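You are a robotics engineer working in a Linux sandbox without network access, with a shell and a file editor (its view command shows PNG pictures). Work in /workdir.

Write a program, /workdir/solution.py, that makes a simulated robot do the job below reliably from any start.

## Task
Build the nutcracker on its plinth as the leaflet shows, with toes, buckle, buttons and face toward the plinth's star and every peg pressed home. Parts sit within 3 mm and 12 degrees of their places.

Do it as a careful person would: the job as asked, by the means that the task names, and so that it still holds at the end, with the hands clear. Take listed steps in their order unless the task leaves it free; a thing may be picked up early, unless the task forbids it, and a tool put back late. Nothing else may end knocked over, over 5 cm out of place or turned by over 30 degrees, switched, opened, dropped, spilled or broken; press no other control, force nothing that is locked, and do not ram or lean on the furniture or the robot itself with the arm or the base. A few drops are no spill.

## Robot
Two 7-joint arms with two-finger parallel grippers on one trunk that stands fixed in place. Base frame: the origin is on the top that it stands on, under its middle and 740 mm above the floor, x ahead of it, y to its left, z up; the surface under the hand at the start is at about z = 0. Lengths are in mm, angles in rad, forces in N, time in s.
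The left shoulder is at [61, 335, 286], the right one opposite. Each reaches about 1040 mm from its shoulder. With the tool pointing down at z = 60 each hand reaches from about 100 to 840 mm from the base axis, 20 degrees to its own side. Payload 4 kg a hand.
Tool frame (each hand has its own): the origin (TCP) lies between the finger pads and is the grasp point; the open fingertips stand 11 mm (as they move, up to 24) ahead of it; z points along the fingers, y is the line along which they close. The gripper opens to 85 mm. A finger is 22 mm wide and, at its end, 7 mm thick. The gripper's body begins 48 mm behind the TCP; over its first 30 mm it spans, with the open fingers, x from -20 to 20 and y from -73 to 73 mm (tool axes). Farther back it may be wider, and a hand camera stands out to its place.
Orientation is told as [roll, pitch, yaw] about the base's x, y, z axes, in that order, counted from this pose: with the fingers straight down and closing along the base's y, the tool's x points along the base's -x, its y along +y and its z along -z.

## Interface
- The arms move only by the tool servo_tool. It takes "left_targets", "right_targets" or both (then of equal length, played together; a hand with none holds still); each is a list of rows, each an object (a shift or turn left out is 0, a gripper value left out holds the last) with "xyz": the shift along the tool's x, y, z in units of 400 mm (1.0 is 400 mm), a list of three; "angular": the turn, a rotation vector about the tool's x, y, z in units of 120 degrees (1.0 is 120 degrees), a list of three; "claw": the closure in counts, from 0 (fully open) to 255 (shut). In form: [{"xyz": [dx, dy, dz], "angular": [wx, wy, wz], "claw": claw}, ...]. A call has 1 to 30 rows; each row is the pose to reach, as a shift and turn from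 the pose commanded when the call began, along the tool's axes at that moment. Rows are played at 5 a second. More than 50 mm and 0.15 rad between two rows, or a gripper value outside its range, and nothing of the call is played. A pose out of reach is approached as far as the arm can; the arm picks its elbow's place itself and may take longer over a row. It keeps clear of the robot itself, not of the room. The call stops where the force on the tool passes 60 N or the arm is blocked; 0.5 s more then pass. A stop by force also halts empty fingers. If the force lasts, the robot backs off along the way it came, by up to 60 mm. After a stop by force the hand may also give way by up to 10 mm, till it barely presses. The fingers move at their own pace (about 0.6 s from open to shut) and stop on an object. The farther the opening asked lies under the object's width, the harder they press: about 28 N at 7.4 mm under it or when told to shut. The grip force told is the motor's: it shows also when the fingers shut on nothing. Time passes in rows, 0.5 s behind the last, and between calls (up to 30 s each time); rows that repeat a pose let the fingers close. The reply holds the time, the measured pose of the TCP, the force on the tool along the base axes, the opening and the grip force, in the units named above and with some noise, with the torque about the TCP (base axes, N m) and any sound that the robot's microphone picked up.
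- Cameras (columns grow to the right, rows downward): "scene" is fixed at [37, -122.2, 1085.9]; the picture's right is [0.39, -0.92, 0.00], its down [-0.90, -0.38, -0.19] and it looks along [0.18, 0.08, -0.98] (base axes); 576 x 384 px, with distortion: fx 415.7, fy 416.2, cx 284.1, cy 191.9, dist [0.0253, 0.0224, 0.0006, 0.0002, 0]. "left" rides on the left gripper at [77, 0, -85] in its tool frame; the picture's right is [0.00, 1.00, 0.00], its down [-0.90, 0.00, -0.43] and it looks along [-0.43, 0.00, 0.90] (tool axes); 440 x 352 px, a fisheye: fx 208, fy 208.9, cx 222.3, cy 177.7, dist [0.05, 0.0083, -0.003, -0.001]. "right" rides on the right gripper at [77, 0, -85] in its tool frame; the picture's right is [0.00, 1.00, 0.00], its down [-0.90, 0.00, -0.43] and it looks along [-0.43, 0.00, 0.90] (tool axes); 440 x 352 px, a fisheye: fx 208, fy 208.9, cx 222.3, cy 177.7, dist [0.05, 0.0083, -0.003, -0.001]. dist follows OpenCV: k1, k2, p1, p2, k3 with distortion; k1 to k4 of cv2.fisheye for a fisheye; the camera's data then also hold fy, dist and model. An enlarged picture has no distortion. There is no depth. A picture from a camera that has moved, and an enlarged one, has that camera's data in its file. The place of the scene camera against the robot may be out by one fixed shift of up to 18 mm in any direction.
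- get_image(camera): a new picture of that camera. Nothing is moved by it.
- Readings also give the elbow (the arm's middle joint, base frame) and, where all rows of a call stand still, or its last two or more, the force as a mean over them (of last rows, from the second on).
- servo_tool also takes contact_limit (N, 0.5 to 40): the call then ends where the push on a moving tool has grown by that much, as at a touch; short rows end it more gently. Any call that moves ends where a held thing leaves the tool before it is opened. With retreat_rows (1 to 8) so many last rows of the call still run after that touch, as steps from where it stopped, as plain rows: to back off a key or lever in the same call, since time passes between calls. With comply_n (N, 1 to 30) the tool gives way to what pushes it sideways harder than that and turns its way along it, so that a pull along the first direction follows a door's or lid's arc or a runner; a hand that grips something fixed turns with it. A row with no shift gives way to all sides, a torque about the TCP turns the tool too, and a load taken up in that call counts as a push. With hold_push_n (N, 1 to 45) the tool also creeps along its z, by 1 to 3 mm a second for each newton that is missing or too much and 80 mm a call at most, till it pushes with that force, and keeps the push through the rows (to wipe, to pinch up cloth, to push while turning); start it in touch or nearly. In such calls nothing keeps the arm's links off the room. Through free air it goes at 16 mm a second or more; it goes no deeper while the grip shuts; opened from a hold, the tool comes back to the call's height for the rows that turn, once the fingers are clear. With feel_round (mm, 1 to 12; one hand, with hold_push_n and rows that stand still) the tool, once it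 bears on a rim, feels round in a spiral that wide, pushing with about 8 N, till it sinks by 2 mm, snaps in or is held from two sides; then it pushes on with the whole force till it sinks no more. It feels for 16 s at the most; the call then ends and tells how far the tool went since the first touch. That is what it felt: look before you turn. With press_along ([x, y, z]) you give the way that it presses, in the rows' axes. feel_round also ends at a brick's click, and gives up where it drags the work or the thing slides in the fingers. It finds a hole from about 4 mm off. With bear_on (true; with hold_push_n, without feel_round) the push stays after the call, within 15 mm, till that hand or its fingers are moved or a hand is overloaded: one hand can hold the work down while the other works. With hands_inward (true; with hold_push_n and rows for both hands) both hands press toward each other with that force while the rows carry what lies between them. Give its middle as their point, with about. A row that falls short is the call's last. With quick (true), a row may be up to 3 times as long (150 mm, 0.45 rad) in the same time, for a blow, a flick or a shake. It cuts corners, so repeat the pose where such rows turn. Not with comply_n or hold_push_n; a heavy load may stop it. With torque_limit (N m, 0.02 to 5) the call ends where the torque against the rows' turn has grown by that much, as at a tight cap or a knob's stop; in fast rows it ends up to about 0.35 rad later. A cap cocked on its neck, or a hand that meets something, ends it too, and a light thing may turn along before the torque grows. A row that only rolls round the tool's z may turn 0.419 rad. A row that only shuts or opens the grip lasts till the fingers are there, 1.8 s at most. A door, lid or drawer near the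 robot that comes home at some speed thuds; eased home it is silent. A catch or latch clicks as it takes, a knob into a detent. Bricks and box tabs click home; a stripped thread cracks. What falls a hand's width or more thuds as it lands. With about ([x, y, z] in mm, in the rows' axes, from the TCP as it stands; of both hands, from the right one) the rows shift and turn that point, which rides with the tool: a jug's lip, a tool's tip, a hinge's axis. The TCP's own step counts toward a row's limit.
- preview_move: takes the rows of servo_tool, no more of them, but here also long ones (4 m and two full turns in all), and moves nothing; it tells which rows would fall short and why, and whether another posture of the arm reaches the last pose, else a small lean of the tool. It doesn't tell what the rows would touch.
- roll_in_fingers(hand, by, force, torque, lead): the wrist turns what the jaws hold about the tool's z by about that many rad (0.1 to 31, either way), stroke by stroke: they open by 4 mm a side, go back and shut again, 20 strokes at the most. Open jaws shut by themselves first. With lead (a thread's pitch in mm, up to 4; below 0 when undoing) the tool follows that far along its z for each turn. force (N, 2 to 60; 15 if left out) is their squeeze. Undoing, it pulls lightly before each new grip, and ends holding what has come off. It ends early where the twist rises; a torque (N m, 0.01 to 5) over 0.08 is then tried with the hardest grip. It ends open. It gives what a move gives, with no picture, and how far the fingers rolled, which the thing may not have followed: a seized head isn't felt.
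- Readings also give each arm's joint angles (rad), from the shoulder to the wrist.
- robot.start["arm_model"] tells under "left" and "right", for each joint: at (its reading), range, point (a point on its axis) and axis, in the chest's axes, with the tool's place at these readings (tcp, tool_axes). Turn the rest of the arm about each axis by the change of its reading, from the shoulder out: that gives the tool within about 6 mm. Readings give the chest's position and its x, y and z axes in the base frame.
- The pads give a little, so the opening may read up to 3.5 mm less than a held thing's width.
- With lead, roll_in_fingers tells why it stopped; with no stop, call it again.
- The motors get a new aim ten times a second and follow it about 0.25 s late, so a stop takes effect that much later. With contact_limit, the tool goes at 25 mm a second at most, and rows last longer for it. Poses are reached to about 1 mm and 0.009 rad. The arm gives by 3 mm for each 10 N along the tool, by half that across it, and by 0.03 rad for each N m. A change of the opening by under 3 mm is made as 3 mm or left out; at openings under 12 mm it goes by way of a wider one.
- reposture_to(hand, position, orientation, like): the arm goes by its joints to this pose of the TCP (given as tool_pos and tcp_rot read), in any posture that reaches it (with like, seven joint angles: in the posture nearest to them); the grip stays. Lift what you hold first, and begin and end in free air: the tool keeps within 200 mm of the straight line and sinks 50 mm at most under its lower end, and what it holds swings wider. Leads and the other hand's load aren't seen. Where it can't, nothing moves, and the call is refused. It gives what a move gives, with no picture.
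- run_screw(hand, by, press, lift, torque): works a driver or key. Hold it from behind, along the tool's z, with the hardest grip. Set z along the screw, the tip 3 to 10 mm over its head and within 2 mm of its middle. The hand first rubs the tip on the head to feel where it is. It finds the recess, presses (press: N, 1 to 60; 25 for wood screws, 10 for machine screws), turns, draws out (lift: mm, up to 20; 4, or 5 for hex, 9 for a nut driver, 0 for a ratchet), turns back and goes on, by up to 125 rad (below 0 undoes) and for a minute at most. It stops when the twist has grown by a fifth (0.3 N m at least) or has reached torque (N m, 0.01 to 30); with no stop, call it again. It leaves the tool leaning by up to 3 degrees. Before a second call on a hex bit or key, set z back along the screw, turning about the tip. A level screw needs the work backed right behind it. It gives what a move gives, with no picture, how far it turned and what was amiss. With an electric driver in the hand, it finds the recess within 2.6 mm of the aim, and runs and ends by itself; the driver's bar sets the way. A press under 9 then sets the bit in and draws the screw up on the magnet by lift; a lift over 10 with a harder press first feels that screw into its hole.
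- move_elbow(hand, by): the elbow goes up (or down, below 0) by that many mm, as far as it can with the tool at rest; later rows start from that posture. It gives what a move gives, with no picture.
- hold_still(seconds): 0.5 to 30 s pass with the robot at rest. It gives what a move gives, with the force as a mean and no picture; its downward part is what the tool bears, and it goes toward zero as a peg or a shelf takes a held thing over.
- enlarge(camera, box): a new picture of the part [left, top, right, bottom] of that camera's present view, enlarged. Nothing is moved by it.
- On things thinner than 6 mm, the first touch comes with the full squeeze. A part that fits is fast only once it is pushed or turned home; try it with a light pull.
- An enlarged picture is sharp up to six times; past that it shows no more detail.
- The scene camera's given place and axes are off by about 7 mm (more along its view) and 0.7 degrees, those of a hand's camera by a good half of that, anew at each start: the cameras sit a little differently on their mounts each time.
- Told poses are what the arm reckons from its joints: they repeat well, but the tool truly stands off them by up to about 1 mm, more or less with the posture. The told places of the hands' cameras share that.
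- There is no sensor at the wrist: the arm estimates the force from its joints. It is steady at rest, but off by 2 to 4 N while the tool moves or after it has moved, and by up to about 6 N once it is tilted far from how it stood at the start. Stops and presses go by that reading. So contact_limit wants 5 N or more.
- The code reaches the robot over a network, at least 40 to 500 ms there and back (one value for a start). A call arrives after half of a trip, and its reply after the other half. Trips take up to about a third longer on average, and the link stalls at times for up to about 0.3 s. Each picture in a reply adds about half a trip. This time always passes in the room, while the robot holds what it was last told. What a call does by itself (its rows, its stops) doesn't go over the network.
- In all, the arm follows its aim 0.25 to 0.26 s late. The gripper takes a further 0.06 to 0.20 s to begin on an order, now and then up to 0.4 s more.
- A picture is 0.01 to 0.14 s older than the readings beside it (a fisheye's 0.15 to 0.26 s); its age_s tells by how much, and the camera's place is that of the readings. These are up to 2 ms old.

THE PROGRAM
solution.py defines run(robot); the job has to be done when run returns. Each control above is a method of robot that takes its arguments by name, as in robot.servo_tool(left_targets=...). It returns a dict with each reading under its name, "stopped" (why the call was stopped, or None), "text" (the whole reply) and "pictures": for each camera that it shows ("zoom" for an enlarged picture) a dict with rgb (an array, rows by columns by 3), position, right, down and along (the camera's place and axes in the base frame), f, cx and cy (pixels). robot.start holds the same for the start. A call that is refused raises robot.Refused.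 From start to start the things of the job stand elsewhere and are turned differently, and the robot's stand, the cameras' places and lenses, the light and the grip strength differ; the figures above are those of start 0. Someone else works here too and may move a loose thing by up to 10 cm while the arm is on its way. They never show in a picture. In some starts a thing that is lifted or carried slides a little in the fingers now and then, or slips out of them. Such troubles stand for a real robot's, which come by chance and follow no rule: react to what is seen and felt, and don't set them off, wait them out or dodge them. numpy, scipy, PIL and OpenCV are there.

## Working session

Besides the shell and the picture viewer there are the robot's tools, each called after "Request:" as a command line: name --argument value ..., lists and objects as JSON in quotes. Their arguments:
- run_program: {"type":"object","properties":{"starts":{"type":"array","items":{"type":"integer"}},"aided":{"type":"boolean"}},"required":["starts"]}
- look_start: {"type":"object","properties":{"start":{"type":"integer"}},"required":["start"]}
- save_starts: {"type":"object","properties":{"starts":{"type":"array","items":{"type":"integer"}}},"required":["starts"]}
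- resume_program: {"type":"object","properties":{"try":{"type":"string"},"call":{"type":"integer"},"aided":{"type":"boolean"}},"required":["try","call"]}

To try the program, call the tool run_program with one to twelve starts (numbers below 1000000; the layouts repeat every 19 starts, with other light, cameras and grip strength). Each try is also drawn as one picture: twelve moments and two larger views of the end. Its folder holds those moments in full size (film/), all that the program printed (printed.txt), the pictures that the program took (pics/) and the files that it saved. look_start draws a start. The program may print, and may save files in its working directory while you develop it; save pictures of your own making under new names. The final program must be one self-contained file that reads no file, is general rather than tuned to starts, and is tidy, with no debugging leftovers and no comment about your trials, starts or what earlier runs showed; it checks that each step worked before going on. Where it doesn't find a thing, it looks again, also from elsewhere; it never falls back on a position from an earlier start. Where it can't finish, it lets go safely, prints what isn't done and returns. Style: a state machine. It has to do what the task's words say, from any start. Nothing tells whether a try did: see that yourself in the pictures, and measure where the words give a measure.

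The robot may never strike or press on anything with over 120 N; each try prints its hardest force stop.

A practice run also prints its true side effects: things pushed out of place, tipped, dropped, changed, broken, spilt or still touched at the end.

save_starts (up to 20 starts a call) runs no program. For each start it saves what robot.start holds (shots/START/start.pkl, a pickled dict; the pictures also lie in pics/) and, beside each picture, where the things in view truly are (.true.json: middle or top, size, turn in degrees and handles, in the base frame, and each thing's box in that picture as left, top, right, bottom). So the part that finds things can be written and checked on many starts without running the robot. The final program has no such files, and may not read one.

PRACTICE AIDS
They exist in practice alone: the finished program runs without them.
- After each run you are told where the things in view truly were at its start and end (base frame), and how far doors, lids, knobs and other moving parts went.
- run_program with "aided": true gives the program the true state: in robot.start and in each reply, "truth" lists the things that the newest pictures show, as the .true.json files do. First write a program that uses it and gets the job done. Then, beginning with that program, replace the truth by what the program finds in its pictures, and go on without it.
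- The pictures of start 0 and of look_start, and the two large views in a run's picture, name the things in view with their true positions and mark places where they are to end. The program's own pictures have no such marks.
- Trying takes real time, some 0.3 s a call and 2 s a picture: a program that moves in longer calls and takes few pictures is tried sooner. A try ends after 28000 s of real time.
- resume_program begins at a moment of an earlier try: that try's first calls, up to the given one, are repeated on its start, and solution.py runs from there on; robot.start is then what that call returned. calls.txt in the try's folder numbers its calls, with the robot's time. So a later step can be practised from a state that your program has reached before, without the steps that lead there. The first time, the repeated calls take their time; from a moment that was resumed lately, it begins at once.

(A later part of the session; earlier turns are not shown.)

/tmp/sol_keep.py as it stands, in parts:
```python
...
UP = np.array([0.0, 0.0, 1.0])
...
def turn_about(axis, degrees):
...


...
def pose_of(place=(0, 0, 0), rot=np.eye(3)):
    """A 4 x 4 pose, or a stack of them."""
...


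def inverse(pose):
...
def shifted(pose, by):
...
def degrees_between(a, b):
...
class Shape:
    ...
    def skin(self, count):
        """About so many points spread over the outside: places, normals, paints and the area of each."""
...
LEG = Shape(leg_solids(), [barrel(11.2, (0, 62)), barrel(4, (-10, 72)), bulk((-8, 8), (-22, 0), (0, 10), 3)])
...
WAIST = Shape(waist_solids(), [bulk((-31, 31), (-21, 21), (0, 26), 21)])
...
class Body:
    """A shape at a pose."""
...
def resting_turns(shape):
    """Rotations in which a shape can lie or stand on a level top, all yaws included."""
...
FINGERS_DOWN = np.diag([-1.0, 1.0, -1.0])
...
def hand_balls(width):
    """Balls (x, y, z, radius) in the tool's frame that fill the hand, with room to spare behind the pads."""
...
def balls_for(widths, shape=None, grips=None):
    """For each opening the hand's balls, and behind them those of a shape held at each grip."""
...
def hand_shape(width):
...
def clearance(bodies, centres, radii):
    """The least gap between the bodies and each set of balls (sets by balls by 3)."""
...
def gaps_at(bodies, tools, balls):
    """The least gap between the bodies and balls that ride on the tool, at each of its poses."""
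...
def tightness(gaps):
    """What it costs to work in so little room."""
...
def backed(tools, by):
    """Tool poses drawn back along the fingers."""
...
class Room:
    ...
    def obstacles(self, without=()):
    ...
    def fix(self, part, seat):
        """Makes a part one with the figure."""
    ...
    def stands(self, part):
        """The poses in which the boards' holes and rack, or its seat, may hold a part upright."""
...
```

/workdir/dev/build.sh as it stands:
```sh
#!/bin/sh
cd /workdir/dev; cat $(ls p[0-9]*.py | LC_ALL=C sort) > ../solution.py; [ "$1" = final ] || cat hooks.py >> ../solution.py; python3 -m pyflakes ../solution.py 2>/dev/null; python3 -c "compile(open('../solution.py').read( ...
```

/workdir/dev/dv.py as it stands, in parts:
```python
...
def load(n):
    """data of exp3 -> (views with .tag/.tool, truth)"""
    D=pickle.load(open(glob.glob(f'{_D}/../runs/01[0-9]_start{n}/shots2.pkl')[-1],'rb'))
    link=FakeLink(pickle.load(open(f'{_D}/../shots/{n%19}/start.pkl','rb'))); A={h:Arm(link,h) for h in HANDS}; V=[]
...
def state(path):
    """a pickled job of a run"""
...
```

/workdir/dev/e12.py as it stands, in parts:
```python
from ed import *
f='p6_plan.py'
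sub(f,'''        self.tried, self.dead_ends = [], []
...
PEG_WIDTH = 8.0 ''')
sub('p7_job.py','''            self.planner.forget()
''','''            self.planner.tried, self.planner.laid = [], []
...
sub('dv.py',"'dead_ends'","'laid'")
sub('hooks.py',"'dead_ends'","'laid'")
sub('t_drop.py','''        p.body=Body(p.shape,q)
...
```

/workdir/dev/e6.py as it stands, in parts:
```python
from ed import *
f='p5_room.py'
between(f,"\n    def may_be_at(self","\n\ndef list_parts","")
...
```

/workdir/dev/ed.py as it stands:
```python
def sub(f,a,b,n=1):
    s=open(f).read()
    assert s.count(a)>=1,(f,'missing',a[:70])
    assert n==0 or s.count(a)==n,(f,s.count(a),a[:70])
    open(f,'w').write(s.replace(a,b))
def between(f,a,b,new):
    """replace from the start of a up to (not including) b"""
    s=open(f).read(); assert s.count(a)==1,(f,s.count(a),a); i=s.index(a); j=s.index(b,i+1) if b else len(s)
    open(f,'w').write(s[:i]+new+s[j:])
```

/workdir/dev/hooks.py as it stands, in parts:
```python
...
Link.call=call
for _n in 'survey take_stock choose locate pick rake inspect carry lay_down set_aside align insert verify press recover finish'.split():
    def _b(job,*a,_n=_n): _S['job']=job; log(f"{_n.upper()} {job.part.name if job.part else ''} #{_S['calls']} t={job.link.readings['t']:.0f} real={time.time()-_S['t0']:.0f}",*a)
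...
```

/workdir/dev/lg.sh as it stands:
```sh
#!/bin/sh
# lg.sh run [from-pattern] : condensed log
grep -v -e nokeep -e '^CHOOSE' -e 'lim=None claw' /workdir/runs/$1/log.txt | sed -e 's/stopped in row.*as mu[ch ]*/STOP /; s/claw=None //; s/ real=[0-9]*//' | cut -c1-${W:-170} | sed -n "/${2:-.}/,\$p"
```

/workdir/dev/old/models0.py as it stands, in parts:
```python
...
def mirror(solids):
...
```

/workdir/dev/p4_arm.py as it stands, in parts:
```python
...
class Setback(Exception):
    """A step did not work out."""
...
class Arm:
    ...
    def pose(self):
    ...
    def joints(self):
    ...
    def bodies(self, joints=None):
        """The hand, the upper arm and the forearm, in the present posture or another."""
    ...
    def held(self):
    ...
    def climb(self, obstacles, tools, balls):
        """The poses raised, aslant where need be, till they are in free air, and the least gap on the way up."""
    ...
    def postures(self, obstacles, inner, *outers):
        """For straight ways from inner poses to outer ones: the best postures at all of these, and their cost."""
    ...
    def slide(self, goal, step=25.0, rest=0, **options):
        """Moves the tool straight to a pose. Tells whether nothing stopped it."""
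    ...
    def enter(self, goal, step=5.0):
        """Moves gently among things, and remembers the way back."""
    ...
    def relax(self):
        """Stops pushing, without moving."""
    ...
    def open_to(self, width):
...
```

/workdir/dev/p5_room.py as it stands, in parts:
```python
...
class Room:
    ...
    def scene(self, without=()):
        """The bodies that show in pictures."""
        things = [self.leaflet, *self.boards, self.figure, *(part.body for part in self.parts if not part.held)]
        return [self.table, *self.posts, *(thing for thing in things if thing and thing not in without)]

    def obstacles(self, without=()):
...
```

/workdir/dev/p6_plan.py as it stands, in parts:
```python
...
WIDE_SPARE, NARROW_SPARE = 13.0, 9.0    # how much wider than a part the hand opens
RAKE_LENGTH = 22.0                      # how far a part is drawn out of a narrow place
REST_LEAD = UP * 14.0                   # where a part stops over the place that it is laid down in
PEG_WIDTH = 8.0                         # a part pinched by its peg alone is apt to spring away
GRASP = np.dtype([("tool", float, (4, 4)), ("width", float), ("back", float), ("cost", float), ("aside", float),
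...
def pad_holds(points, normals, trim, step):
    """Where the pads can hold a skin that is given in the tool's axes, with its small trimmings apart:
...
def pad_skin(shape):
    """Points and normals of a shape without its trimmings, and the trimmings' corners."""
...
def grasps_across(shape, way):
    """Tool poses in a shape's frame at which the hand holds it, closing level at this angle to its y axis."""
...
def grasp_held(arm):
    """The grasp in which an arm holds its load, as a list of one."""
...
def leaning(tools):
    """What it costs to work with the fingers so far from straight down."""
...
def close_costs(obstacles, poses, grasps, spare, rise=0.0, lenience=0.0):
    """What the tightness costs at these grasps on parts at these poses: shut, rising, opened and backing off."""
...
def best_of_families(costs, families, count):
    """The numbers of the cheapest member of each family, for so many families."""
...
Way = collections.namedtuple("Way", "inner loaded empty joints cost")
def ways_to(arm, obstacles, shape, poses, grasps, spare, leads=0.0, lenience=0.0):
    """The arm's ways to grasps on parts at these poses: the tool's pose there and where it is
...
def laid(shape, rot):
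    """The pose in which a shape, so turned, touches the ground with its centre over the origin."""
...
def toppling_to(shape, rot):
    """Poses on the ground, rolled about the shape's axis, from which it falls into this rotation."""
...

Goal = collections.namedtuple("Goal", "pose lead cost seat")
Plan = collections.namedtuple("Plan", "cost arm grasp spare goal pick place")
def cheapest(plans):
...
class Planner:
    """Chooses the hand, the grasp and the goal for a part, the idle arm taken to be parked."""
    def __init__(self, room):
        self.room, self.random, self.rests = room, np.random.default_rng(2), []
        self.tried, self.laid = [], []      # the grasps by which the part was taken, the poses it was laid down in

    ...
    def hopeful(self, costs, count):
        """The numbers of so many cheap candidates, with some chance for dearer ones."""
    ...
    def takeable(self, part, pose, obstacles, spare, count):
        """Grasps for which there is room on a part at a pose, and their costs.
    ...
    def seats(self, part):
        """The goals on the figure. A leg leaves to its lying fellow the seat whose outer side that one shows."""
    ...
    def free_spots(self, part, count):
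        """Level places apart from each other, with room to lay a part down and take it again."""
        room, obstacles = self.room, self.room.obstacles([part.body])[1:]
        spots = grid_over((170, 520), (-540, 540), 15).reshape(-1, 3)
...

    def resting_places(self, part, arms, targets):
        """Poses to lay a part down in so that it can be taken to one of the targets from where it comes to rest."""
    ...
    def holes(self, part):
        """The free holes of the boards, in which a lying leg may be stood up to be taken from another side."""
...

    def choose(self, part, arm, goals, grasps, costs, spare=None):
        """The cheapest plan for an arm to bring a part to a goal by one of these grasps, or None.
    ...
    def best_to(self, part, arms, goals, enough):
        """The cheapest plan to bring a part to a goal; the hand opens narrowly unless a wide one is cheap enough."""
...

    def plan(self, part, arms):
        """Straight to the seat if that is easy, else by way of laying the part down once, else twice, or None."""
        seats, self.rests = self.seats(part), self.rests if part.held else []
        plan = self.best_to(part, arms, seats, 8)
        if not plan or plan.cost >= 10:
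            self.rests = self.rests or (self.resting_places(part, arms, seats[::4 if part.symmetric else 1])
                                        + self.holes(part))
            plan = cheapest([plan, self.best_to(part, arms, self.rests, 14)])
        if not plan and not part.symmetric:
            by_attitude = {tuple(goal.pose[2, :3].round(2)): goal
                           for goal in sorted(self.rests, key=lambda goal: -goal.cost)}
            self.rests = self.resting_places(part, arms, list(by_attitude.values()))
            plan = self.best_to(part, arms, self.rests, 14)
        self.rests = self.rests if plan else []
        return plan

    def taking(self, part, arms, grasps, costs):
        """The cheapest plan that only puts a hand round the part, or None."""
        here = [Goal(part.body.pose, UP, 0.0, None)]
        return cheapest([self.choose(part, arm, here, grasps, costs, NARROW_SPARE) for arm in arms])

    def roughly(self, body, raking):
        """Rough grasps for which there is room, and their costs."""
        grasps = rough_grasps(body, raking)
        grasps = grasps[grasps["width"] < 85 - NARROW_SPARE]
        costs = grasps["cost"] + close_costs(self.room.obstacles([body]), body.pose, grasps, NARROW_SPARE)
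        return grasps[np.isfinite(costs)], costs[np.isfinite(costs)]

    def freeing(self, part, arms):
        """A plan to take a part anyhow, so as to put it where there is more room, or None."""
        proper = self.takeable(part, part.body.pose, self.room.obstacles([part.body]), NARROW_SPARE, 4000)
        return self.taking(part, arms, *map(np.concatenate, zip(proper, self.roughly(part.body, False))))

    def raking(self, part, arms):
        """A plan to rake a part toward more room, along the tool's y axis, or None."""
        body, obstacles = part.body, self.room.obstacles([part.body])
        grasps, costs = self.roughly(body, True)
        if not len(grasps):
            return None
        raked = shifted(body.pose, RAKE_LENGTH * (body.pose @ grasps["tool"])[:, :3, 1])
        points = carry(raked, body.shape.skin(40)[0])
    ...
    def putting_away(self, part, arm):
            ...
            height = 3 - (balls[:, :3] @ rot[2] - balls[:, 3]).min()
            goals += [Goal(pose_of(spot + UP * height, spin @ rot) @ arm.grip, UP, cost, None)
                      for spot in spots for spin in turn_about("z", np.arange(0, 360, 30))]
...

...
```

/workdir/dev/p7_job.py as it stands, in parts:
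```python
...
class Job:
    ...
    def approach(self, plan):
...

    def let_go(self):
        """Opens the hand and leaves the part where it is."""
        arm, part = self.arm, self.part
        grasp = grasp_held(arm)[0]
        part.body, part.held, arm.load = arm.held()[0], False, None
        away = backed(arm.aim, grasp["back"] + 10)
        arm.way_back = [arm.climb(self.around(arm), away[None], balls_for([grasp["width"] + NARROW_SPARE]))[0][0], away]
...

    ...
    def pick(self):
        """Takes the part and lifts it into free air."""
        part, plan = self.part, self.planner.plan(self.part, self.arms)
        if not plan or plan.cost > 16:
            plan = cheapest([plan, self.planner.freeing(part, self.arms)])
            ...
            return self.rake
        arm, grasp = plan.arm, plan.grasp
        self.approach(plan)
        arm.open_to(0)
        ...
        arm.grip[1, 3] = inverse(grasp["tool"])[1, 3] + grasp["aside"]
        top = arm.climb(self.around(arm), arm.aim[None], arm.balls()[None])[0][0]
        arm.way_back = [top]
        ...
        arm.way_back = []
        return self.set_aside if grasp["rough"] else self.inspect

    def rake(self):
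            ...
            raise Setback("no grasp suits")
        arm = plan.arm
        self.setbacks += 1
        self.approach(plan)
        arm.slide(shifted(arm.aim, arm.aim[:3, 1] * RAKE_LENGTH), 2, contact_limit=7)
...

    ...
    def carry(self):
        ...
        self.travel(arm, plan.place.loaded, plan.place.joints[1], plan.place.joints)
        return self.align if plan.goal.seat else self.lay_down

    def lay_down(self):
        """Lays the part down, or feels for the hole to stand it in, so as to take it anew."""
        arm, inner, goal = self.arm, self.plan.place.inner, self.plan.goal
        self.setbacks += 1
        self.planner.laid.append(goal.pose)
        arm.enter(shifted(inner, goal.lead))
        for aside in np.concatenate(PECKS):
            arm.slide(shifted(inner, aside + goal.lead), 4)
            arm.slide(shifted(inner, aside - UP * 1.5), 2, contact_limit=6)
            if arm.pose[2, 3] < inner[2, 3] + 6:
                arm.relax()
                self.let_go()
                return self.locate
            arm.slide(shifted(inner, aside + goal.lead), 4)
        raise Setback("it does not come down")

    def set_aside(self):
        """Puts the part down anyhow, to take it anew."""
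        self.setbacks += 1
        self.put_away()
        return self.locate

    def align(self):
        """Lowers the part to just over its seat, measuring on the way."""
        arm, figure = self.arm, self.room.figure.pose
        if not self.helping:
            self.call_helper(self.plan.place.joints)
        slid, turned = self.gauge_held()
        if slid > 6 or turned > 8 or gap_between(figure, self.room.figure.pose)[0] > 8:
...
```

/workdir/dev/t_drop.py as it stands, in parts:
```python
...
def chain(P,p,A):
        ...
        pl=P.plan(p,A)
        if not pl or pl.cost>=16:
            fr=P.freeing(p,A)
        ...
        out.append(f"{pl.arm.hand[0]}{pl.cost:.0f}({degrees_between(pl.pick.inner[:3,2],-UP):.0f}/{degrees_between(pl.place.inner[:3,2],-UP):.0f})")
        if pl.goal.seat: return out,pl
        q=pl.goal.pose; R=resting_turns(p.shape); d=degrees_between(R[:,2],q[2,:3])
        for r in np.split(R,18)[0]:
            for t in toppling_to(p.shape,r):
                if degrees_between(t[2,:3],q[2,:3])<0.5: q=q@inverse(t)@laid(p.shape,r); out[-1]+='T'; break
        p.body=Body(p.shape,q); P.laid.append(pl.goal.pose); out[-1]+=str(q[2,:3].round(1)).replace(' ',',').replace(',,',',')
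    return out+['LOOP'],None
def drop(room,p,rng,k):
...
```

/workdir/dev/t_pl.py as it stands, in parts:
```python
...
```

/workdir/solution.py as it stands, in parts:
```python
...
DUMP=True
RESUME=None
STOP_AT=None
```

```bash
cd /workdir/dev; cat > e13.py <<'E'
from ed import *
f='p6_plan.py'
sub(f,'''            by_attitude = {tuple(goal.pose[2, :3].round(2)): goal
                           for goal in sorted(self.rests, key=lambda goal: -goal.cost)}
            self.rests = self.resting_places(part, arms, list(by_attitude.values()))
''','''            targets = [self.rests[k] for k in self.hopeful(np.array([goal.cost for goal in self.rests]) / 2, 24)]
            self.rests = self.resting_places(part, arms, targets)
''')
E
python3 e13.py; export OMP_NUM_THREADS=1; timeout 500 python3 t_drop.py 5 0,1,2 2,5,9 & cat > t.py <<'E'
from dv import *
job=state('026_start59/state304_pick.pkl'); part=job.part; P=job.planner; arms=job.arms; room=job.room; P.tried=[]
H=P.holes(part); print(len(H),{tuple(g.pose[:3,3].round().tolist()) for g in H})
obst=room.obstacles([part.body])
grasps,costs=P.takeable(part,part.body.pose,obst,13,4000)
for g in H[::12]: print(g.pose[:3,3],np.isfinite(close_costs(obst,g.pose,grasps,9,14)).sum(), close_costs(obst,g.pose,grasps,9,14).min())
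for a in arms:
    p=P.choose(part,a,H,grasps,costs,13); print(p and p.cost)
E
python3 t.py; wait
```

```text
0 set()
None
None
straight arm [-0. -1. -0.] FREE6w34 | FREE6w34 | FREE6w15
straight arm [-0.  1. -0.] FREE6w34 | FREE4w34 | FREE6w34
straight arm [ 1. -0. -0.] FREE4w18 | l9(28/60) | FREE5w10
```

```bash
cd /workdir/dev; cat > t.py <<'E'
from dv import *
job=state('026_start59/state304_pick.pkl'); part=job.part; P=job.planner; arms=job.arms; room=job.room; P.tried=[]
poses=room.stands(part)[::24]; print(poses[:,:3,3], part.shape is LEG)
for b in room.obstacles([part.body,room.table,*room.boards]): print(b.centre,clearance([b],carry(poses,LEG.skin(40)[0]),0))
__name__='x'
exec(open('t_drop.py').read())
n,k,i=5,0,5
rng=np.random.default_rng(n*100+k); A,room=room_of(n,rng); P=Planner(room)
for p in room.parts[:i]: room.fix(p,p.seats[0])
p=room.parts[i]; p.body,down=drop(room,p,rng,k)
R=np.split(resting_turns(p.shape),18)[0]
L=[shifted(laid(p.shape,r),(300,0,0)) for r in R]
for a in L:
    g,c=P.takeable(p,a,[room.table],13,600)
    print(a[2,:3],len(g),sorted(set((g['family']%1000-500).tolist())),[float((c+close_costs([room.table],b,g,9,14)).min(initial=99).round(1)) for b in L])
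E
python3 t.py
```

```text
[[ 218.74 -132.59   15.07]
 [ 214.92 -212.5    15.08]
 [ 211.1  -292.41   15.08]
 [ 215.3   384.81   14.82]
 [ 215.31  444.81   14.82]
 [ 325.31  429.78   14.82]
 [ 325.27  288.78   14.82]
 [ 325.27  270.78   14.82]
 [ 200.1    89.71   23.85]
 [ 200.11   89.72   29.85]] True
[302.5  80.  -20. ] [ 5.8   5.8   5.81  5.55  5.55  5.54  5.55  5.55 14.57 20.57]
[-66.63   0.   500.  ] [60. 60. 60. 60. 60. 60. 60. 60. 60. 60.]
[ 60.1 330.  172.5] [60. 60. 60. 60. 60. 60. 60. 60. 60. 60.]
[  60.1 -330.   172.5] [60. 60. 60. 60. 60. 60. 60. 60. 60. 60.]
[496.58 119.57 134.95] [60. 60. 60. 60. 60. 60. 60. 60. 60. 60.]
[202.92 107.49  47.83] [60.   60.   60.   60.   60.   60.   60.   60.   -9.27 -3.27]
[ 215.75 -212.72   22.82] [53.94 -6.21 54.2  60.   60.   60.   60.   60.   60.   60.  ]
[274.92 378.24  27.79] [60.   60.   60.   19.4  54.26 28.46 60.   60.   60.   60.  ]
[326.02 281.22  33.88] [ 60.    60.    60.    60.    60.    60.   -20.5  -20.31  60.    60.  ]
[ 336.36 -217.69   48.87] [60. 60. 60. 60. 60. 60. 60. 60. 60. 60.]
[ 326.   -150.18   54.82] [60. 60. 60. 60. 60. 60. 60. 60. 60. 60.]
[351.52 553.19  16.38] [60. 60. 60. 60. 60. 60. 60. 60. 60. 60.]
[ 136.31 -178.3    19.38] [50.75 42.03 60.   60.   60.   60.   60.   60.   60.   60.  ]
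[ 143.38 -278.86    7.04] [60.   60.   39.95 60.   60.   60.   60.   60.   60.   60.  ]
[ 329.76 -323.11   96.09] [60. 60. 60. 60. 60. 60. 60. 60. 60. 60.]
[1073.5    0.   980. ] [60. 60. 60. 60. 60. 60. 60. 60. 60. 60.]
[   0.  1103.5  980. ] [60. 60. 60. 60. 60. 60. 60. 60. 60. 60.]
[    0.  -1023.5   980. ] [60. 60. 60. 60. 60. 60. 60. 60. 60. 60.]
[0.   1.   0.04] 347 [30, 45, 60, 75, 90, 105, 120, 135] [2.8, 99.0, 99.0, 99.0, 6.0]
[ 0.   -1.    0.04] 389 [-135, -120, -105, -90, -75, -60, -45, -30] [99.0, 2.7, 99.0, 99.0, 6.0]
[-1.    0.    0.04] 535 [-135, -120, -105, -90, -75, -60, -45, -30] [99.0, 99.0, 1.2, 99.0, 99.0]
[0.94 0.   0.33] 524 [15, 30, 45, 60, 75, 90, 105, 120, 135] [99.0, 99.0, 99.0, 1.5, 3.9]
[ 0.  0. -1.] 443 [-135, -120, 120, 135] [99.0, 99.0, 99.0, 4.6, 2.5]
```

```bash
cd /workdir/dev; cat > e14.py <<'E'
from ed import *
sub('p5_room.py','''        things = [self.leaflet, *self.boards, self.figure, *(part.body for part in self.parts if not part.held)]
        return [self.table, *self.posts, *(thing for thing in things if thing and thing not in without)]
''','''        things = [self.table, *self.posts, self.leaflet, *self.boards, self.figure,
                  *(part.body for part in self.parts if not part.held)]
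        return [thing for thing in things if thing and thing not in without]
''')
sub('p6_plan.py','self.room.obstacles([part.body])[1:]','self.room.obstacles([part.body, self.room.table])')
sub('p7_job.py','if not plan or plan.cost > 16:','if not plan or plan.cost - plan.goal.cost > 14 + self.setbacks:')
sub('t_drop.py','pl.cost>=16','pl.cost-pl.goal.cost>14+len(out)')
E
python3 e14.py; grep -n "room.table\|self.table" p*.py | cut -c1-150; export OMP_NUM_THREADS=1; timeout 560 python3 t_drop.py 5 0,1,2 2,5,9 & python3 t_pl.py 026_start59:187 026_start59:304;  timeout 500 python3 t_drop.py 6 0,4,5,8 2,9; wait
```

```text
p5_room.py:60:        self.extent, self.table = extent, slab("table", *extent, (-40, 0))
p5_room.py:67:        things = [self.table, *self.posts, self.leaflet, *self.boards, self.figure,
p6_plan.py:228:        room, obstacles = self.room, self.room.obstacles([part.body, self.room.table])
p6_plan.py:251:            grasps, costs = self.takeable(part, shifted(lying, (300, 0, 0)), [room.table], WIDE_SPARE, 600)
p6_plan.py:279:        gaps = clearance(self.room.obstacles([part.body, self.room.table, *self.room.boards]),
p7_job.py:84:        hiders = room.obstacles([room.table, subject]) + (others or arm.other.bodies())
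026_start59:187 second leg [0.99 0.14 0.01] ('left', 15.7, 9.0, (array([215.31, 444.81,  14.82]), array([-0., -0.,  1.])), array([18.89,  2.67, 35.26]), 60) 9
026_start59:304 second leg [0.99 0.15 0.02] ('right', 14.0, 9.0, (array([ 211.1 , -292.41,   15.08]), array([-0., -0.,  1.])), array([19.82,  3.17, 61.28]), 75) 6
straight arm [-0. -1. -0.] FREE6w34 | FREE6w15 | FREE6w15
bent arm [-1.   0.1 -0.1] l11(27/62)[-0.,-0.,1.]>l6(17/15) | l8(5/5)[,1.,-0.1,0.1]>l8(27/60)
bent arm [-0.6  0.8 -0.1] l8(72/15) | l9(72/15)
bent arm [ 0.6  0.8 -0.3] r11(19/28)[-0.9,-0.1,0.4]>l5(37/30) | l7(58/15)
straight arm [-0.  1. -0.] FREE5w34 | FREE5w34 | FREE6w34
bent arm [-0. -0.  1.] l15(45/71)[-0.6,-0.8,0.3]>l6(58/15) | l16(45/48)[,0.,-1.,0.]>l6(33/60)
straight arm [ 1. -0. -0.] l9(28/60) | l9(28/60) | r20(17/75)[,0.,0.,-1.]>l11(60/49)[0.9,0.,0.3]>l4(26/45)
```

```bash
cd /workdir/dev; cat > t.py <<'E'
__name__='x'
exec(open('t_drop.py').read())
for n,k in ((5,0),(2,1),(9,0)):
    i=5
    rng=np.random.default_rng(n*100+k); A,room=room_of(n,rng); P=Planner(room)
    for p in room.parts[:i]: room.fix(p,p.seats[0])
    p=room.parts[i]; p.body,down=drop(room,p,rng,k)
    pl=P.plan(p,A)
    by={tuple(g.pose[2,:3].round(2).tolist()):g for g in sorted(P.rests,key=lambda g:-g.cost)}
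    print({k:round(float(g.cost),1) for k,g in by.items()})
    print(pl and (pl.cost,pl.goal.cost,pl.goal.pose[2,:3],pl.grasp['cost'],pl.grasp['width'],pl.grasp['tool'][:3,3],pl.pick.cost,pl.place.cost,degrees_between(pl.pick.inner[:3,2],-UP),degrees_between(pl.place.inner[:3,2],-UP)))
    r1=P.resting_places(p,A,P.seats(p)); T=[r1[k] for k in P.hopeful(np.array([g.cost for g in r1])/2,24)]; r2=P.resting_places(p,A,T)
    by={tuple(g.pose[2,:3].round(2).tolist()):g for g in sorted(r2,key=lambda g:-g.cost)}
    print({k:round(float(g.cost),1) for k,g in by.items()},len(r2))
    up=[g for g in r2 if g.pose[2,2]<-0.9]; pl=P.best_to(p,A,up,14); print(len(up),pl and pl.cost)
E
python3 t.py
```

```text
{}
None
{(0.94, 0.0, 0.33): 4.6} 60
0 None
{}
None
{(0.94, 0.0, 0.33): 4.3} 60
0 None
{}
None
{(0.0, 0.0, -1.0): 9.1, (0.94, 0.0, 0.33): 4.4} 84
24 None
```

```bash
cd /workdir/dev; cat > t.py <<'E'
__name__='x'
exec(open('t_drop.py').read())
n,k,i=5,0,5
rng=np.random.default_rng(n*100+k); A,room=room_of(n,rng); P=Planner(room)
for p in room.parts[:i]: room.fix(p,p.seats[0])
p=room.parts[i]; seat=P.seats(p)[0]
g=grasps_across(p.shape,90); g=g[(g['width']>30)&(g['family']>0)]
gaps=gaps_at([room.figure],seat.pose@g['tool'],balls_for(g['width']))
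gaps2=gaps_at([room.figure],seat.pose@g['tool'],balls_for(g['width']+9))
for t in np.unique(g['family']):
    m=np.nonzero(g['family']==t)[0]; b=m[np.argsort(-gaps[m])[:3]]
    print(t,len(m),gaps[b],gaps2[b],g['cost'][b],g['tool'][b][:,:3,3].round(1).tolist())
# without the cost limit
points,normals,trim=pad_skin(p.shape)
for tilt in (30,45,60,75,90):
    rot=turn_about('z',90)@turn_about('y',tilt)@FINGERS_DOWN
    pl,w,c,mid=pad_holds(points@rot,normals@rot,trim@rot,1.0)
    T=pose_of(pl@rot.T,rot); m=np.nonzero(np.isfinite(c)&(w>30))[0]
    gp=gaps_at([room.figure],seat.pose@T[m],balls_for(w[m])); m2=m[gp>0.3]; b=np.argsort(c[m2])[:4]
    print(tilt,len(m),len(m2),c[m2][b],gp[gp>0.3][b])
E
python3 t.py; sed -n 1,135p p1_solid.py | grep -n "def skin" -A28
```

```text
15 140 [0.85 0.19 0.08] [1.92 1.26 1.15] [4.97 4.65 4.2 ] [[10.0, 0.8, 26.2], [10.0, -5.6, 25.6], [10.0, 3.7, 25.5]]
30 121 [-0.1  -1.11 -1.6 ] [ 0.86 -0.15 -0.64] [4.73 3.89 3.7 ] [[10.0, 0.9, 25.5], [10.0, 7.2, 24.5], [10.0, 3.5, 24.0]]
45 120 [-0.61 -1.11 -1.61] [ 0.17 -0.33 -0.82] [4.89 4.19 4.45] [[10.0, 6.6, 23.6], [10.0, 10.3, 23.1], [10.0, 14.1, 22.6]]
60 103 [-0.98 -1.28 -2.13] [-0.43 -0.73 -1.57] [4.19 4.32 3.51] [[10.0, 10.9, 20.1], [10.0, 16.4, 19.8], [10.0, 8.9, 19.0]]
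75 102 [ 0.53 -0.07 -0.66] [ 0.82  0.22 -0.37] [4.21 3.75 3.44] [[10.0, 17.8, 17.2], [10.0, 15.5, 16.6], [10.0, 13.3, 16.0]]
90 103 [0.9 0.9 0.9] [0.9 0.9 0.9] [4.48 3.79 3.45] [[10.0, 23.1, 12.0], [10.0, 20.8, 12.0], [10.0, 18.5, 12.0]]
105 104 [-2.71 -2.76 -3.07] [-2.99 -3.04 -3.35] [2.88 2.87 3.71] [[10.0, 6.1, 10.8], [10.0, 14.9, 8.4], [10.0, 23.8, 6.0]]
120 102 [-5.52 -5.89 -6.08] [-6.07 -6.45 -5.12] [3.1  3.17 3.1 ] [[10.0, 14.8, 5.3], [10.0, 6.8, 9.9], [10.0, 12.8, 6.5]]
135 82 [-7.97 -8.35 -8.81] [-8.75 -7.64 -9.59] [3.43 3.43 3.56] [[10.0, 15.0, 2.0], [10.0, 13.3, 3.6], [10.0, 21.5, -4.5]]
30 314 1 [5.64] [0.88]
45 307 0 [] []
60 315 1 [5.19] [0.62]
75 290 2 [3.94 4.27] [0.5  0.76]
90 245 22 [2.7 2.7 2.7 2.7] [0.9 0.9 0.9 0.9]
116:    def skin(self, count):
117-        """About so many points spread over the outside: places, normals, paints and the area of each."""
118-        if count not in self._skins:
119-            random = np.random.default_rng(0)
120-            triangles = np.concatenate([s.triangles for s in self.solids])
121-            normals = np.concatenate([s.triangle_normals for s in self.solids])
122-            paints = np.concatenate([[s.paint] * len(s.triangles) for s in self.solids])
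123-            areas = np.linalg.norm(np.cross(*np.moveaxis(triangles[:, 1:] - triangles[:, :1], 1, 0)), axis=1) / 2
124-            drawn = count * 8
125-            pick = np.searchsorted(np.cumsum(areas), (np.arange(drawn) + 0.5) / drawn * areas.sum())
126-            points = np.einsum("nk,nkd->nd", random.dirichlet((1, 1, 1), drawn), triangles[pick])
127-            outer = np.nonzero(self.distance(points + normals[pick] * 0.02) > 0)[0]
128-            chosen, gaps = [], np.full(len(outer), np.inf)
129-            for _ in range(count):
130-                chosen.append(outer[gaps.argmax()])
131-                gaps = np.minimum(gaps, np.sum((points[outer] - points[chosen[-1]]) ** 2, 1))
132-            self._skins[count] = (points[chosen], normals[pick[chosen]], paints[pick[chosen]],
133-                                  areas.sum() * len(outer) / drawn / count)
134-        return self._skins[count]
135-
```

```bash
cd /workdir/dev; grep -H "^RECOVER.*has moved" ../runs/0[12]*/log.txt | sed 's#../runs/##; s#/log.txt:RECOVER##; s# t=[0-9]* real=[0-9]*##' | cut -c1-60 | awk '{k=$1" "$2" "$3; if(!(k in s)){s[k]=1; print}}'; W=150 ./lg.sh 020_start37 "LOCATE bent" | head -50
```

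```text
013_start3 staff #615 it has moved
015_start0 plume #729 it has moved
015_start0 staff #1341 it has moved
017_start4 first leg #92 it has moved
017_start6 staff #884 it has moved
017_start7 staff #785 it has moved
017_start8 drum #488 it has moved
017_start9 staff #698 it has moved
019_start12 head #498 it has moved
019_start14 drum #271 it has moved
020_start27 drum #274 it has moved
020_start31 head #513 it has moved
023_start42 first leg #118 it has moved
023_start49 first leg #114 it has moved
026_start58 waist #271 it has moved
LOCATE bent arm #550 t=938
RECOVER bent arm #550 t=938 it is not where it was seen
SURVEY bent arm #550 t=938
TAKE_STOCK bent arm #587 t=1005
   [ -50.  715. -615.  655.] figure [342.9  40.3  -0.2] [array([324.5, 300.3,   8. ]), array([ 321.5, -254.2,   36.5])]
   bent arm [648.4 221.6  17.5] tilt 95; head [502.3 456.8  18.5] tilt 92; hat [ 120.7 -232.8   19.8] tilt 88; plume [ 164.8 -277.5    9.4] tilt 84; s
LOCATE bent arm #604 t=1037
   pin o055 None [609.8 252.4  34.3] tilt 131 
RECOVER bent arm #615 t=1070 it is not where it was seen
SURVEY bent arm #615 t=1070
TAKE_STOCK bent arm #651 t=1136
   [ -50.  715. -615.  655.] figure [342.3  40.1  -0.2] [array([324.8, 300.3,   7.9]), array([ 320.6, -253.7,   36.3])]
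   bent arm [ 695.9 -524.8   30.2] tilt 20; head [502.5 455.7  18.7] tilt 92; hat [ 120.5 -232.9   20.4] tilt 89; plume [ 164.3 -278.3    9.3] tilt 89
LOCATE bent arm #670 t=1176
RECOVER bent arm #674 t=1189 it is not where it was seen
SURVEY bent arm #674 t=1189
TAKE_STOCK bent arm #713 t=1261
   [ -50.  715. -615.  655.] figure [343.2  40.1  -0.2] [array([324.5, 300.5,   7.8]), array([ 321.4, -254.2,   36.2])]
   bent arm [ 366.6 -174.5   55.8] tilt 1; head [500.7 455.   20.1] tilt 95; hat [ 120.5 -233.2   20.4] tilt 88; plume [ 164.5 -278.2    8.6] tilt 83;
LOCATE bent arm #728 t=1287
   pin o062 11571.0 [ 367.1 -175.1   54. ] tilt 2 first 0.76/2.5 best[1] 0.77/2.4
PICK bent arm #737 t=1312
   plan r c=3.6 g=2.8 w=18+13.0 as=0 at=[-24.    0.   11.4] lean 2/0 (-23, 12, 160)
   follow o063 first 0.81/2.5 moved [0.4 0.4]
INSPECT bent arm #746 t=1330
   follow o064 first 0.77/2.2 moved [1.1 1.6]
CARRY bent arm #748 t=1331
   plan r c=0.6 g=0.0 w=19+None as=0 at=[-24.4  -0.2  11.4] lean -1/1 (-23, 12, 160)
ALIGN bent arm #751 t=1337
   gauge o065 off [-4.2  0.7 68. ] 0.5 fig [-0.1 -0.  -0.2] first 0.70/0.4 best[0] 0.70/0.4 moved [0.3 0.7]
   gauge o066 off [-3.8 -0.3 22.9] 0.4 fig [ 0.1 -0.1  0. ] first 0.74/1.4 moved [0.3 0.2]
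INSERT bent arm #760 t=1345
    #762 r lim=7 w=17.6 F=[ 0.5 -1.2  0.7] off=[-0.  -0.4  0.4]  
    push #762 0.4/3 0.3/5 0.3/9 side [-0.2  0.3] F [-0.9 -3.9  8.6]
VERIFY bent arm #769 t=1356
   gauge o067 off [-0.1 -0.   0.4] 2.4 fig [-0.1  0.4  0.2] first 0.82/2.1 moved [0.8 2.6]
LOCATE head #772 t=1357
   pin o068 5927.0 [501.5 455.8  17.6] tilt 90 first 0.68/2.6 best[0] 0.68/2.6
PICK head #779 t=1368
   plan l c=7.2 g=1.7 w=35+13.0 as=0 at=[17.3  0.5 41.9] lean 15/15 [371.6 327.5  32.8]
   follow o069 first 0.76/2.5 moved [1.  0.7]
INSPECT head #788 t=1396
   follow o070 first 0.71/1.9 moved [1.1 0.9]
CARRY head #790 t=1397
   plan l c=5.2 g=0.0 w=35+None as=0 at=[17.6 -0.1 42.6] lean -1/15 [371.6 327.5  32.8]
LAY_DOWN head #792 t=1400
    #794 l lim=6 w=33.9 F=[0.3 0.8 5. ] off=[ -28.2  275.6 -127.6]  
LOCATE head #798 t=1411
   pin o071 6068.0 [382.4 316.4  32.6] tilt 89 first 0.58/2.3 best[0] 0.58/2.3
PICK head #804 t=1417
```

```bash
cd /workdir/dev; W=150 ./lg.sh 026_start58 "LOCATE waist" | head -16; for r in 023_start49 023_start42; do W=150 ./lg.sh $r "LOCATE first" | head -14; done; W=150 ./lg.sh 020_start31 "LOCATE head" | head -14; ls ../runs/026_start58 | grep -v "^o0\|^d0\|^state"
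```

```text
LOCATE waist #254 t=428
   pin o022 357.0 [394.3 262.5  27.9] tilt 0 first 0.69/2.7 best[0] 0.69/2.7
   pin o023 1214.0 [394.1 262.5  27.7] tilt 0 first 0.68/2.7 best[0] 0.68/2.7
PICK waist #266 t=450
   plan l c=2.8 g=1.6 w=38+13.0 as=0 at=[-1.5  0.  40.7] lean 15/15 (0, 12, 86)
   follow o024 first 0.02/-3.0 best[1] 0.00/0.0 moved None
RECOVER waist #271 t=462 it has moved
LOCATE waist #272 t=464
   pin o025 1055.0 [439.3 320.8  27.7] tilt 0 first 0.64/2.7 best[0] 0.64/2.7
PICK waist #279 t=474
   plan l c=2.6 g=1.4 w=38+13.0 as=0 at=[ 0.   0.  40.3] lean 0/0 (0, 12, 86)
   follow o026 first 0.79/2.6 moved [0.5 0.5]
INSPECT waist #289 t=493
   follow o027 first 0.76/2.8 moved [0.6 0.2]
CARRY waist #291 t=494
   plan l c=0.7 g=0.0 w=39+None as=0 at=[-0.2  0.3 40.2] lean -1/0 (0, 12, 86)
LOCATE first leg #77 t=140
   pin o004 2167.0 [250.6 200.3  10.2] tilt 89 first 0.71/2.6 best[9] 0.70/2.6
PICK first leg #84 t=165
   plan None
   plan l c=17.5 g=9.9 w=73+9.0 as=0 at=[ 6.  10.1 25.2] lean 20/20 [239.4 229.7  11.3]
   follow o005 first 0.75/2.6 moved [0.2 1.6]
SET_ASIDE first leg #93 t=191
    #96 l lim=7 w=73.0 F=[-0.4  1.3  0.7] off=[ 56.5 470.9 -13.7] STOP 
LOCATE first leg #99 t=206
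   pin o006 2174.0 [320.3 456.1  10.6] tilt 89 first 0.78/2.5 best[0] 0.78/2.5
PICK first leg #106 t=218
   plan l c=4.8 g=2.1 w=22+13.0 as=0 at=[16.9  3.  63.8] lean 44/45 (-13, 12, 24)
   follow o007 first 0.00/-3.0 best[1] 0.00/0.0 moved None
RECOVER first leg #114 t=239 it has moved
LOCATE first leg #75 t=132
   pin o004 1687.0 [212.  322.4   9.2] tilt 90 first 0.70/2.4 best[0] 0.70/2.4
PICK first leg #84 t=164
   plan l c=12.6 g=2.4 w=22+13.0 as=0 at=[19.9  2.8 54.2] lean 30/30 [230.5  47.1  11. ]
   follow o005 first 0.72/2.5 moved [0.9 1.3]
INSPECT first leg #94 t=194
   follow o006 first 0.70/1.8 best[1] 0.70/1.8 moved [0.4 1. ]
CARRY first leg #96 t=195
   plan l c=7.2 g=0.0 w=23+None as=0 at=[20.1  2.5 54.3] lean -1/30 [230.5  47.1  11. ]
LAY_DOWN first leg #98 t=200
    #100 l lim=6 w=21.6 F=[0.3 0.4 4.1] off=[-61.4 136.1 -13.2]  
LOCATE first leg #104 t=214
   pin o007 2250.0 [245.   74.7   9.8] tilt 89 first 0.70/2.5 best[2] 0.70/2.5
PICK first leg #110 t=222
LOCATE head #470 t=767
   pin o049 3542.0 [477.7 472.3  16.1] tilt 89 first 0.67/2.6 best[0] 0.67/2.6
PICK head #478 t=780
   plan l c=6.3 g=1.1 w=36+13.0 as=0 at=[ 2.  14.2 31.8] lean 14/14 [393.2 239.9  34.9]
   follow o050 first 0.73/2.5 moved [0.4 2.3]
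INSPECT head #487 t=814
   follow o051 first 0.88/1.9 moved [0.1 0.5]
CARRY head #489 t=815
   plan l c=4.8 g=0.0 w=36+None as=0 at=[ 2.3 14.1 31.6] lean -1/14 [393.2 239.9  34.9]
LAY_DOWN head #493 t=829
    #495 l lim=6 w=33.6 F=[-0.2 -1.1 -1.4] off=[ 147.1  219.5 -126.5]  
LOCATE head #499 t=841
   pin o052 2442.0 [394.9 225.1  31.6] tilt 89 first 0.62/2.3 best[0] 0.62/2.3
PICK head #505 t=848
calls.txt
film
film.png
log.txt
pics
printed.txt
solution.py
stock74.pkl
```

```bash
cd /workdir/dev; mkdir -p bak2; cp p*.py bak2/; grep -n "class Shape" -A16 p1_solid.py; cat > e15.py <<'E'
from ed import *
f='p6_plan.py'
sub(f,'''REST_LEAD = UP * 14.0                   # where a part stops over the place that it is laid down in
''','''PASSING_HEIGHT = 170.0                  # where one hand gives a part to the other
PASSING_BACK = 50.0                     # how far the hands keep back from it before and after
''')
sub(f,'''Goal = collections.namedtuple("Goal", "pose lead cost seat")''','''Goal = collections.namedtuple("Goal", "pose lead cost seat next_grasp", defaults=(None, None))''')
between(f,'    def resting_places(self','    def choose(self','''    def onward(self, part, arm, poses, grasps):
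        """What it costs an arm to reach the seat at these poses, holding the part by these grasps."""
        around = self.room.obstacles([part.body]) + arm.other.bodies(arm.other.parked[1])
        return ways_to(arm, around, part.shape, poses, grasps, NARROW_SPARE, self.seats(part)[0].lead).cost

    def resting_places(self, part, arms):
        """Poses to lay a part down in so that it can be taken for its seat from where it comes to rest."""
        room, seats, goals = self.room, self.seats(part)[::4 if part.symmetric else 1], []
        obstacles, spots = room.obstacles([part.body]), self.free_spots(part, 5)
        turns = [rot for rot in [part.body.pose[:3, :3], *np.split(resting_turns(part.shape), 18)[0]]
                 if abs(rot[2, 2]) < 0.45 or (part.shape is WAIST and rot[2, 2] > 0.99)]
        for rot in turns[:2 if part.symmetric else None]:
            lying = laid(part.shape, rot)
            grasps, costs = self.takeable(part, shifted(lying, (300, 0, 0)), [room.table], WIDE_SPARE, 600)
            onward = np.array([costs + close_costs(obstacles, seat.pose, grasps, NARROW_SPARE, seat.lead[2])
                               for seat in seats]).ravel()
            families = np.tile(grasps["family"], len(seats))
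            k, g = np.divmod(best_of_families(onward, families, 12), max(len(grasps), 1))
            if not len(g):
                continue
            seated = np.array([seat.pose for seat in seats])[k]
            onward = onward[k * len(grasps) + g] + [self.onward(part, arm, seated, grasps[g]) for arm in arms]
            releases = [(pose, 2 + 2 * (pose is not lying) + 3 * sum(up @ pose[2, :3] > 0.95 for up in self.laid))
                        for pose in (lying, *toppling_to(part.shape, rot))]
            for spot in spots:
                places = pose_of(spot, turn_about("z", np.arange(0, 360, 30)))
                tools = (places[:, None] @ lying @ grasps["tool"][g]).reshape(-1, 4, 4)
                taking = np.array([arm.postures(obstacles, tools)[1] for arm in arms]) + tightness(
                    gaps_at(obstacles, tools, hand_balls(50)[hand_balls(50)[:, 3] > 7]) - 5)
                costs = (onward[:, None] + taking.reshape(len(arms), len(places), -1)).min((0, 2))
                goals += [Goal(place @ pose, UP * 12, cost + extra)
                          for pose, extra in releases for place, cost in zip(places, costs) if np.isfinite(cost)]
        return goals

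''')
between(f,'    def plan(self, part, arms):','    def taking(self','''    def plan(self, part, arms):
        """Straight to the seat if that is easy, else by way of laying the part down or passing it on, or None."""
        plan, self.rests = self.best_to(part, arms, self.seats(part), 8), self.rests if part.held else []
        if not plan or plan.cost >= 10:
            self.rests = self.rests or self.resting_places(part, arms)
            plan = cheapest([plan, self.best_to(part, arms, self.rests, 14)])
        if not plan or plan.cost >= 20:
            self.rests = []
            plan = cheapest([plan] + [self.passing(part, arm) for arm in arms if not arm.other.load])
        return plan

    def passing(self, part, giver):
        """A plan for an arm to hold a part out to the other, which can take it straight to its seat, or None."""
        taker, seat, obstacles = giver.other, self.seats(part)[0].pose, self.room.obstacles([part.body])
        firsts, costs = ((grasp_held(giver), np.zeros(1)) if part.held
                         else self.takeable(part, part.body.pose, obstacles, WIDE_SPARE, 800))
        seconds, onward = self.takeable(part, seat, obstacles, NARROW_SPARE, 800)
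        spots, some, plans = self.free_spots(part, 4), self.hopeful(onward / 2, 100), []
        if not (len(firsts) and len(some) and spots):
            return None
        seconds, onward = seconds[some], onward[some] + self.onward(part, taker, seat, seconds[some])
        balls = balls_for(firsts["width"] + NARROW_SPARE)
        gaps = np.array([gaps_at([Body(hand_shape(round(grasp["width"] + WIDE_SPARE)), grasp["tool"])],
                                 firsts["tool"], balls) for grasp in seconds])
        pairs = costs + onward[:, None] + tightness(gaps - 3)
        for s, f in zip(*np.divmod(self.hopeful(pairs.ravel(), 5), len(firsts))):
            poses = pose_of(self.random.choice(spots, 600) + UP * PASSING_HEIGHT,
                            Rotation.from_quat(self.random.normal(size=(600, 4))).as_matrix())
            given, taken = poses @ firsts["tool"][f], poses @ seconds["tool"][s]
            extras = (8 + onward[s] + taker.postures(obstacles, taken)[1] + leaning(taken)
                      + 2 * (taken - given)[:, 1, 2] * taker.mirror[1])
            goals = [Goal(poses[k], UP, extras[k], next_grasp=seconds[s]) for k in self.hopeful(extras, 150)]
            plans.append(self.choose(part, giver, goals, firsts[[f]], costs[[f]], None if part.held else WIDE_SPARE))
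        return cheapest(plans)

    def taking_over(self, part, taker, grasp):
        """A plan for an arm to put its hand round a part that the other holds out, or None."""
        grasps, way_in = np.array([grasp]), (part.body.pose @ grasp["tool"])[:3, 2]
        grasps["back"] += PASSING_BACK
        way = ways_to(taker, self.room.obstacles() + taker.other.bodies(), part.shape, part.body.pose, grasps,
                      WIDE_SPARE, -way_in * (grasps["back"] + PASSING_BACK))
        pick = Way(*(column[0] for column in way))
        return Plan(pick.cost, taker, grasp, WIDE_SPARE, None, pick, None) if np.isfinite(pick.cost) else None

''')
sub(f,"here = [Goal(part.body.pose, UP, 0.0, None)]","here = [Goal(part.body.pose, UP, 0.0)]")
sub(f,"@ arm.grip, UP, cost, None)","@ arm.grip, UP, cost)")
sub(f,"# the grasps by which the part was taken, the poses it was laid down in","# the grasps by which the part was taken, the sides up that it was laid with")
f='p7_job.py'
between(f,'    def lay_down(self):','    def set_aside(self):','''    def lay_down(self):
        """Lays the part down to take it anew."""
        arm, inner = self.arm, self.plan.place.inner
        self.setbacks += 1
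        self.planner.laid.append(self.plan.goal.pose[2, :3])
        arm.enter(shifted(inner, self.plan.goal.lead))
        arm.slide(shifted(inner, -UP * 1.5), 2, contact_limit=6)
        arm.relax()
        self.let_go()
        return self.locate

    def pass_on(self):
        """Gives the part to the other hand."""
        giver, part = self.arm, self.part
        self.setbacks += 1
        part.body, self.views = giver.held()[0], []
        plan = self.planner.taking_over(part, giver.other, self.plan.goal.next_grasp)
        if not plan:
            raise Setback("the other hand cannot get at it")
        try:
            self.take(plan)
        finally:
            self.arm = giver
        self.let_go(PASSING_BACK)
        self.arm, part.held, plan.arm.way_back = plan.arm, True, []
        return self.inspect

''')
sub(f,'''        return self.align if plan.goal.seat else self.lay_down
''','''        return self.align if plan.goal.seat else self.lay_down if plan.goal.next_grasp is None else self.pass_on
''')
between(f,'''        arm, grasp = plan.arm, plan.grasp
        self.approach(plan)''','        top = arm.climb(','''        arm = plan.arm
        self.take(plan)
''')
sub(f,'return self.set_aside if grasp["rough"] else self.inspect','return self.set_aside if plan.grasp["rough"] else self.inspect')
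sub(f,'''    def let_go(self):
        """Opens the hand and leaves the part where it is."""
''','''    def take(self, plan):
        """Shuts the hand on the part as planned."""
        arm, part, grasp = plan.arm, self.part, plan.grasp
        self.approach(plan)
        arm.open_to(0)
        if not max(0 if grasp["rough"] else grasp["width"] - 5, 3) < arm.width < grasp["width"] + 3:
            arm.open_to(grasp["width"] + plan.spare)
            raise Setback("the fingers did not close on it")
        arm.load, arm.held_width, part.held = part.shape, arm.width + np.clip(grasp["width"] - arm.width, 1, 3.5), True
        arm.grip = inverse(arm.pose) @ part.body.pose
        arm.grip[1, 3] = inverse(grasp["tool"])[1, 3] + grasp["aside"]

    def let_go(self, back=10.0):
        """Opens the hand, draws it back by so much more than it must, and leaves the part where it is."""
''')
sub(f,'away = backed(arm.aim, grasp["back"] + 10)','away = backed(arm.aim, grasp["back"] + back)')
sub('hooks.py','lay_down set_aside','lay_down pass_on set_aside')
sub('t_drop.py','''        if pl.goal.seat: return out,pl
''','''        if pl.goal.seat: return out,pl
        if pl.goal.next_grasp is not None:
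            a=pl.arm; b=p.body; p.body=Body(p.shape,pl.place.loaded@inverse(pl.grasp['tool'])); keep=dict(a.link.readings)
            a.link.readings.update({a.hand+'_joint angles':pl.place.joints[1],a.hand+'_tool_pos':pl.place.loaded[:3,3],a.hand+'_tcp_rot':Rotation.from_matrix(pl.place.loaded[:3,:3]@FINGERS_DOWN).as_euler('xyz'),a.hand+'_grip_width':pl.grasp['width']})
            p.held=True; t=P.taking_over(p,a.other,pl.goal.next_grasp); p.held=False; a.link.readings.update(keep)
            return out+[f"PASS {t and round(t.cost,1)} {pl.grasp['tool'][:3,3].round()}{pl.goal.next_grasp['tool'][:3,3].round()}"],None
''')
sub('t_drop.py','P.laid.append(pl.goal.pose)','P.laid.append(pl.goal.pose[2,:3])')
E
python3 e15.py; export OMP_NUM_THREADS=1; timeout 560 python3 t_drop.py 5 0,1,2 2,5,9 & python3 t_pl.py 026_start59:187 026_start59:304;  timeout 500 python3 t_drop.py 1 1,3 2,16; wait
```

```text
74:class Shape:
75-    """A rigid thing: solids for how it looks, bulks for the room that it takes."""
76-
77-    def __init__(self, solids, bulks=None):
78-        self.solids = solids
79-        self.bulks = bulks or [bulk(*np.transpose([s.corners.min(0), s.corners.max(0)])) for s in solids]
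80-        self.corners = np.concatenate([s.corners for s in solids])
81-        self.centre = (self.corners.min(0) + self.corners.max(0)) / 2
82-        self.radius = np.linalg.norm(self.corners - self.centre, axis=1).max()
83-        self.edges = np.concatenate([s.edges for s in solids])
84-        self.edge_normals = np.concatenate([s.edge_normals for s in solids])
85-        self.sharp = np.sum(self.edge_normals[:, 0] * self.edge_normals[:, 1], 1) < 0.6
86-        self._skins = {}
87-
88-    def joined(self, other, shift):
89-        """This shape with another one fixed to it."""
90-        return Shape(self.solids + [Solid(s.corners + shift, PAINTS[s.paint]) for s in other.solids],
026_start59:187 second leg [0.99 0.14 0.01] ('left', 12.6, 8.4, (array([320., -15., 170.]), array([0.7 , 0.53, 0.47])), array([20.59, -3.17,  3.  ]), 39) 14
026_start59:304 second leg [0.99 0.15 0.02] ('right', 11.8, 7.6, (array([ 470., -225.,  170.]), array([0.69, 0.4 , 0.6 ])), array([20.71, -2.82,  3.  ]), 41) 10
straight arm [-0. -1. -0.] r15(2/57)>PASS 0.4 [ 18.  22. -30.][18.  0. 10.] | r14(2/42)>PASS 0.4 [ 18.  22. -30.][16.  0. 14.] | r15(2/30)>PASS 3.3 [ 18.  22. -36.][24.  0. 12.]
second leg [ 1.  -0.2 -0. ] r15(45/36)>PASS 2.4 [-20.  -3.  -2.][ 1.  0. 55.] | l14(0/43)>PASS 1.5 [-18.  -3.   3.][ 1.  0. 55.]
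straight arm [-0.  1. -0.] r14(2/28)>PASS None [ 18. -22. -33.][19.  0. 11.] | r15(2/38)>PASS 3.3 [ 18. -22. -27.][18.  0. 15.] | r15(2/41)>PASS 1.4 [ 12. -19. -12.][23.  0. 22.]
straight arm [ 1. -0. -0.] l9(28/60) | l9(28/60) | r14(2/27)>PASS 2.3 [-20.   0. -12.][24.  0. 19.]
second leg [ 0.8  0.6 -0. ] FREE5w22 | l15(2/53)>PASS 1.3 [-17. -11.  30.][-2. -1. 77.]
```

```bash
cd /workdir/dev; grep -c "def pass_on" p7_job.py; ./build.sh; sed -i "s#^RESUME=None#RESUME='/workdir/runs/026_start59/state187_pick.pkl'#; s#^STOP_AT=None#STOP_AT='choose'#" ../solution.py; tail -3 ../solution.py
```

```text
1
2633 ../solution.py
DUMP=True
RESUME='/workdir/runs/026_start59/state187_pick.pkl'
STOP_AT='choose'
```

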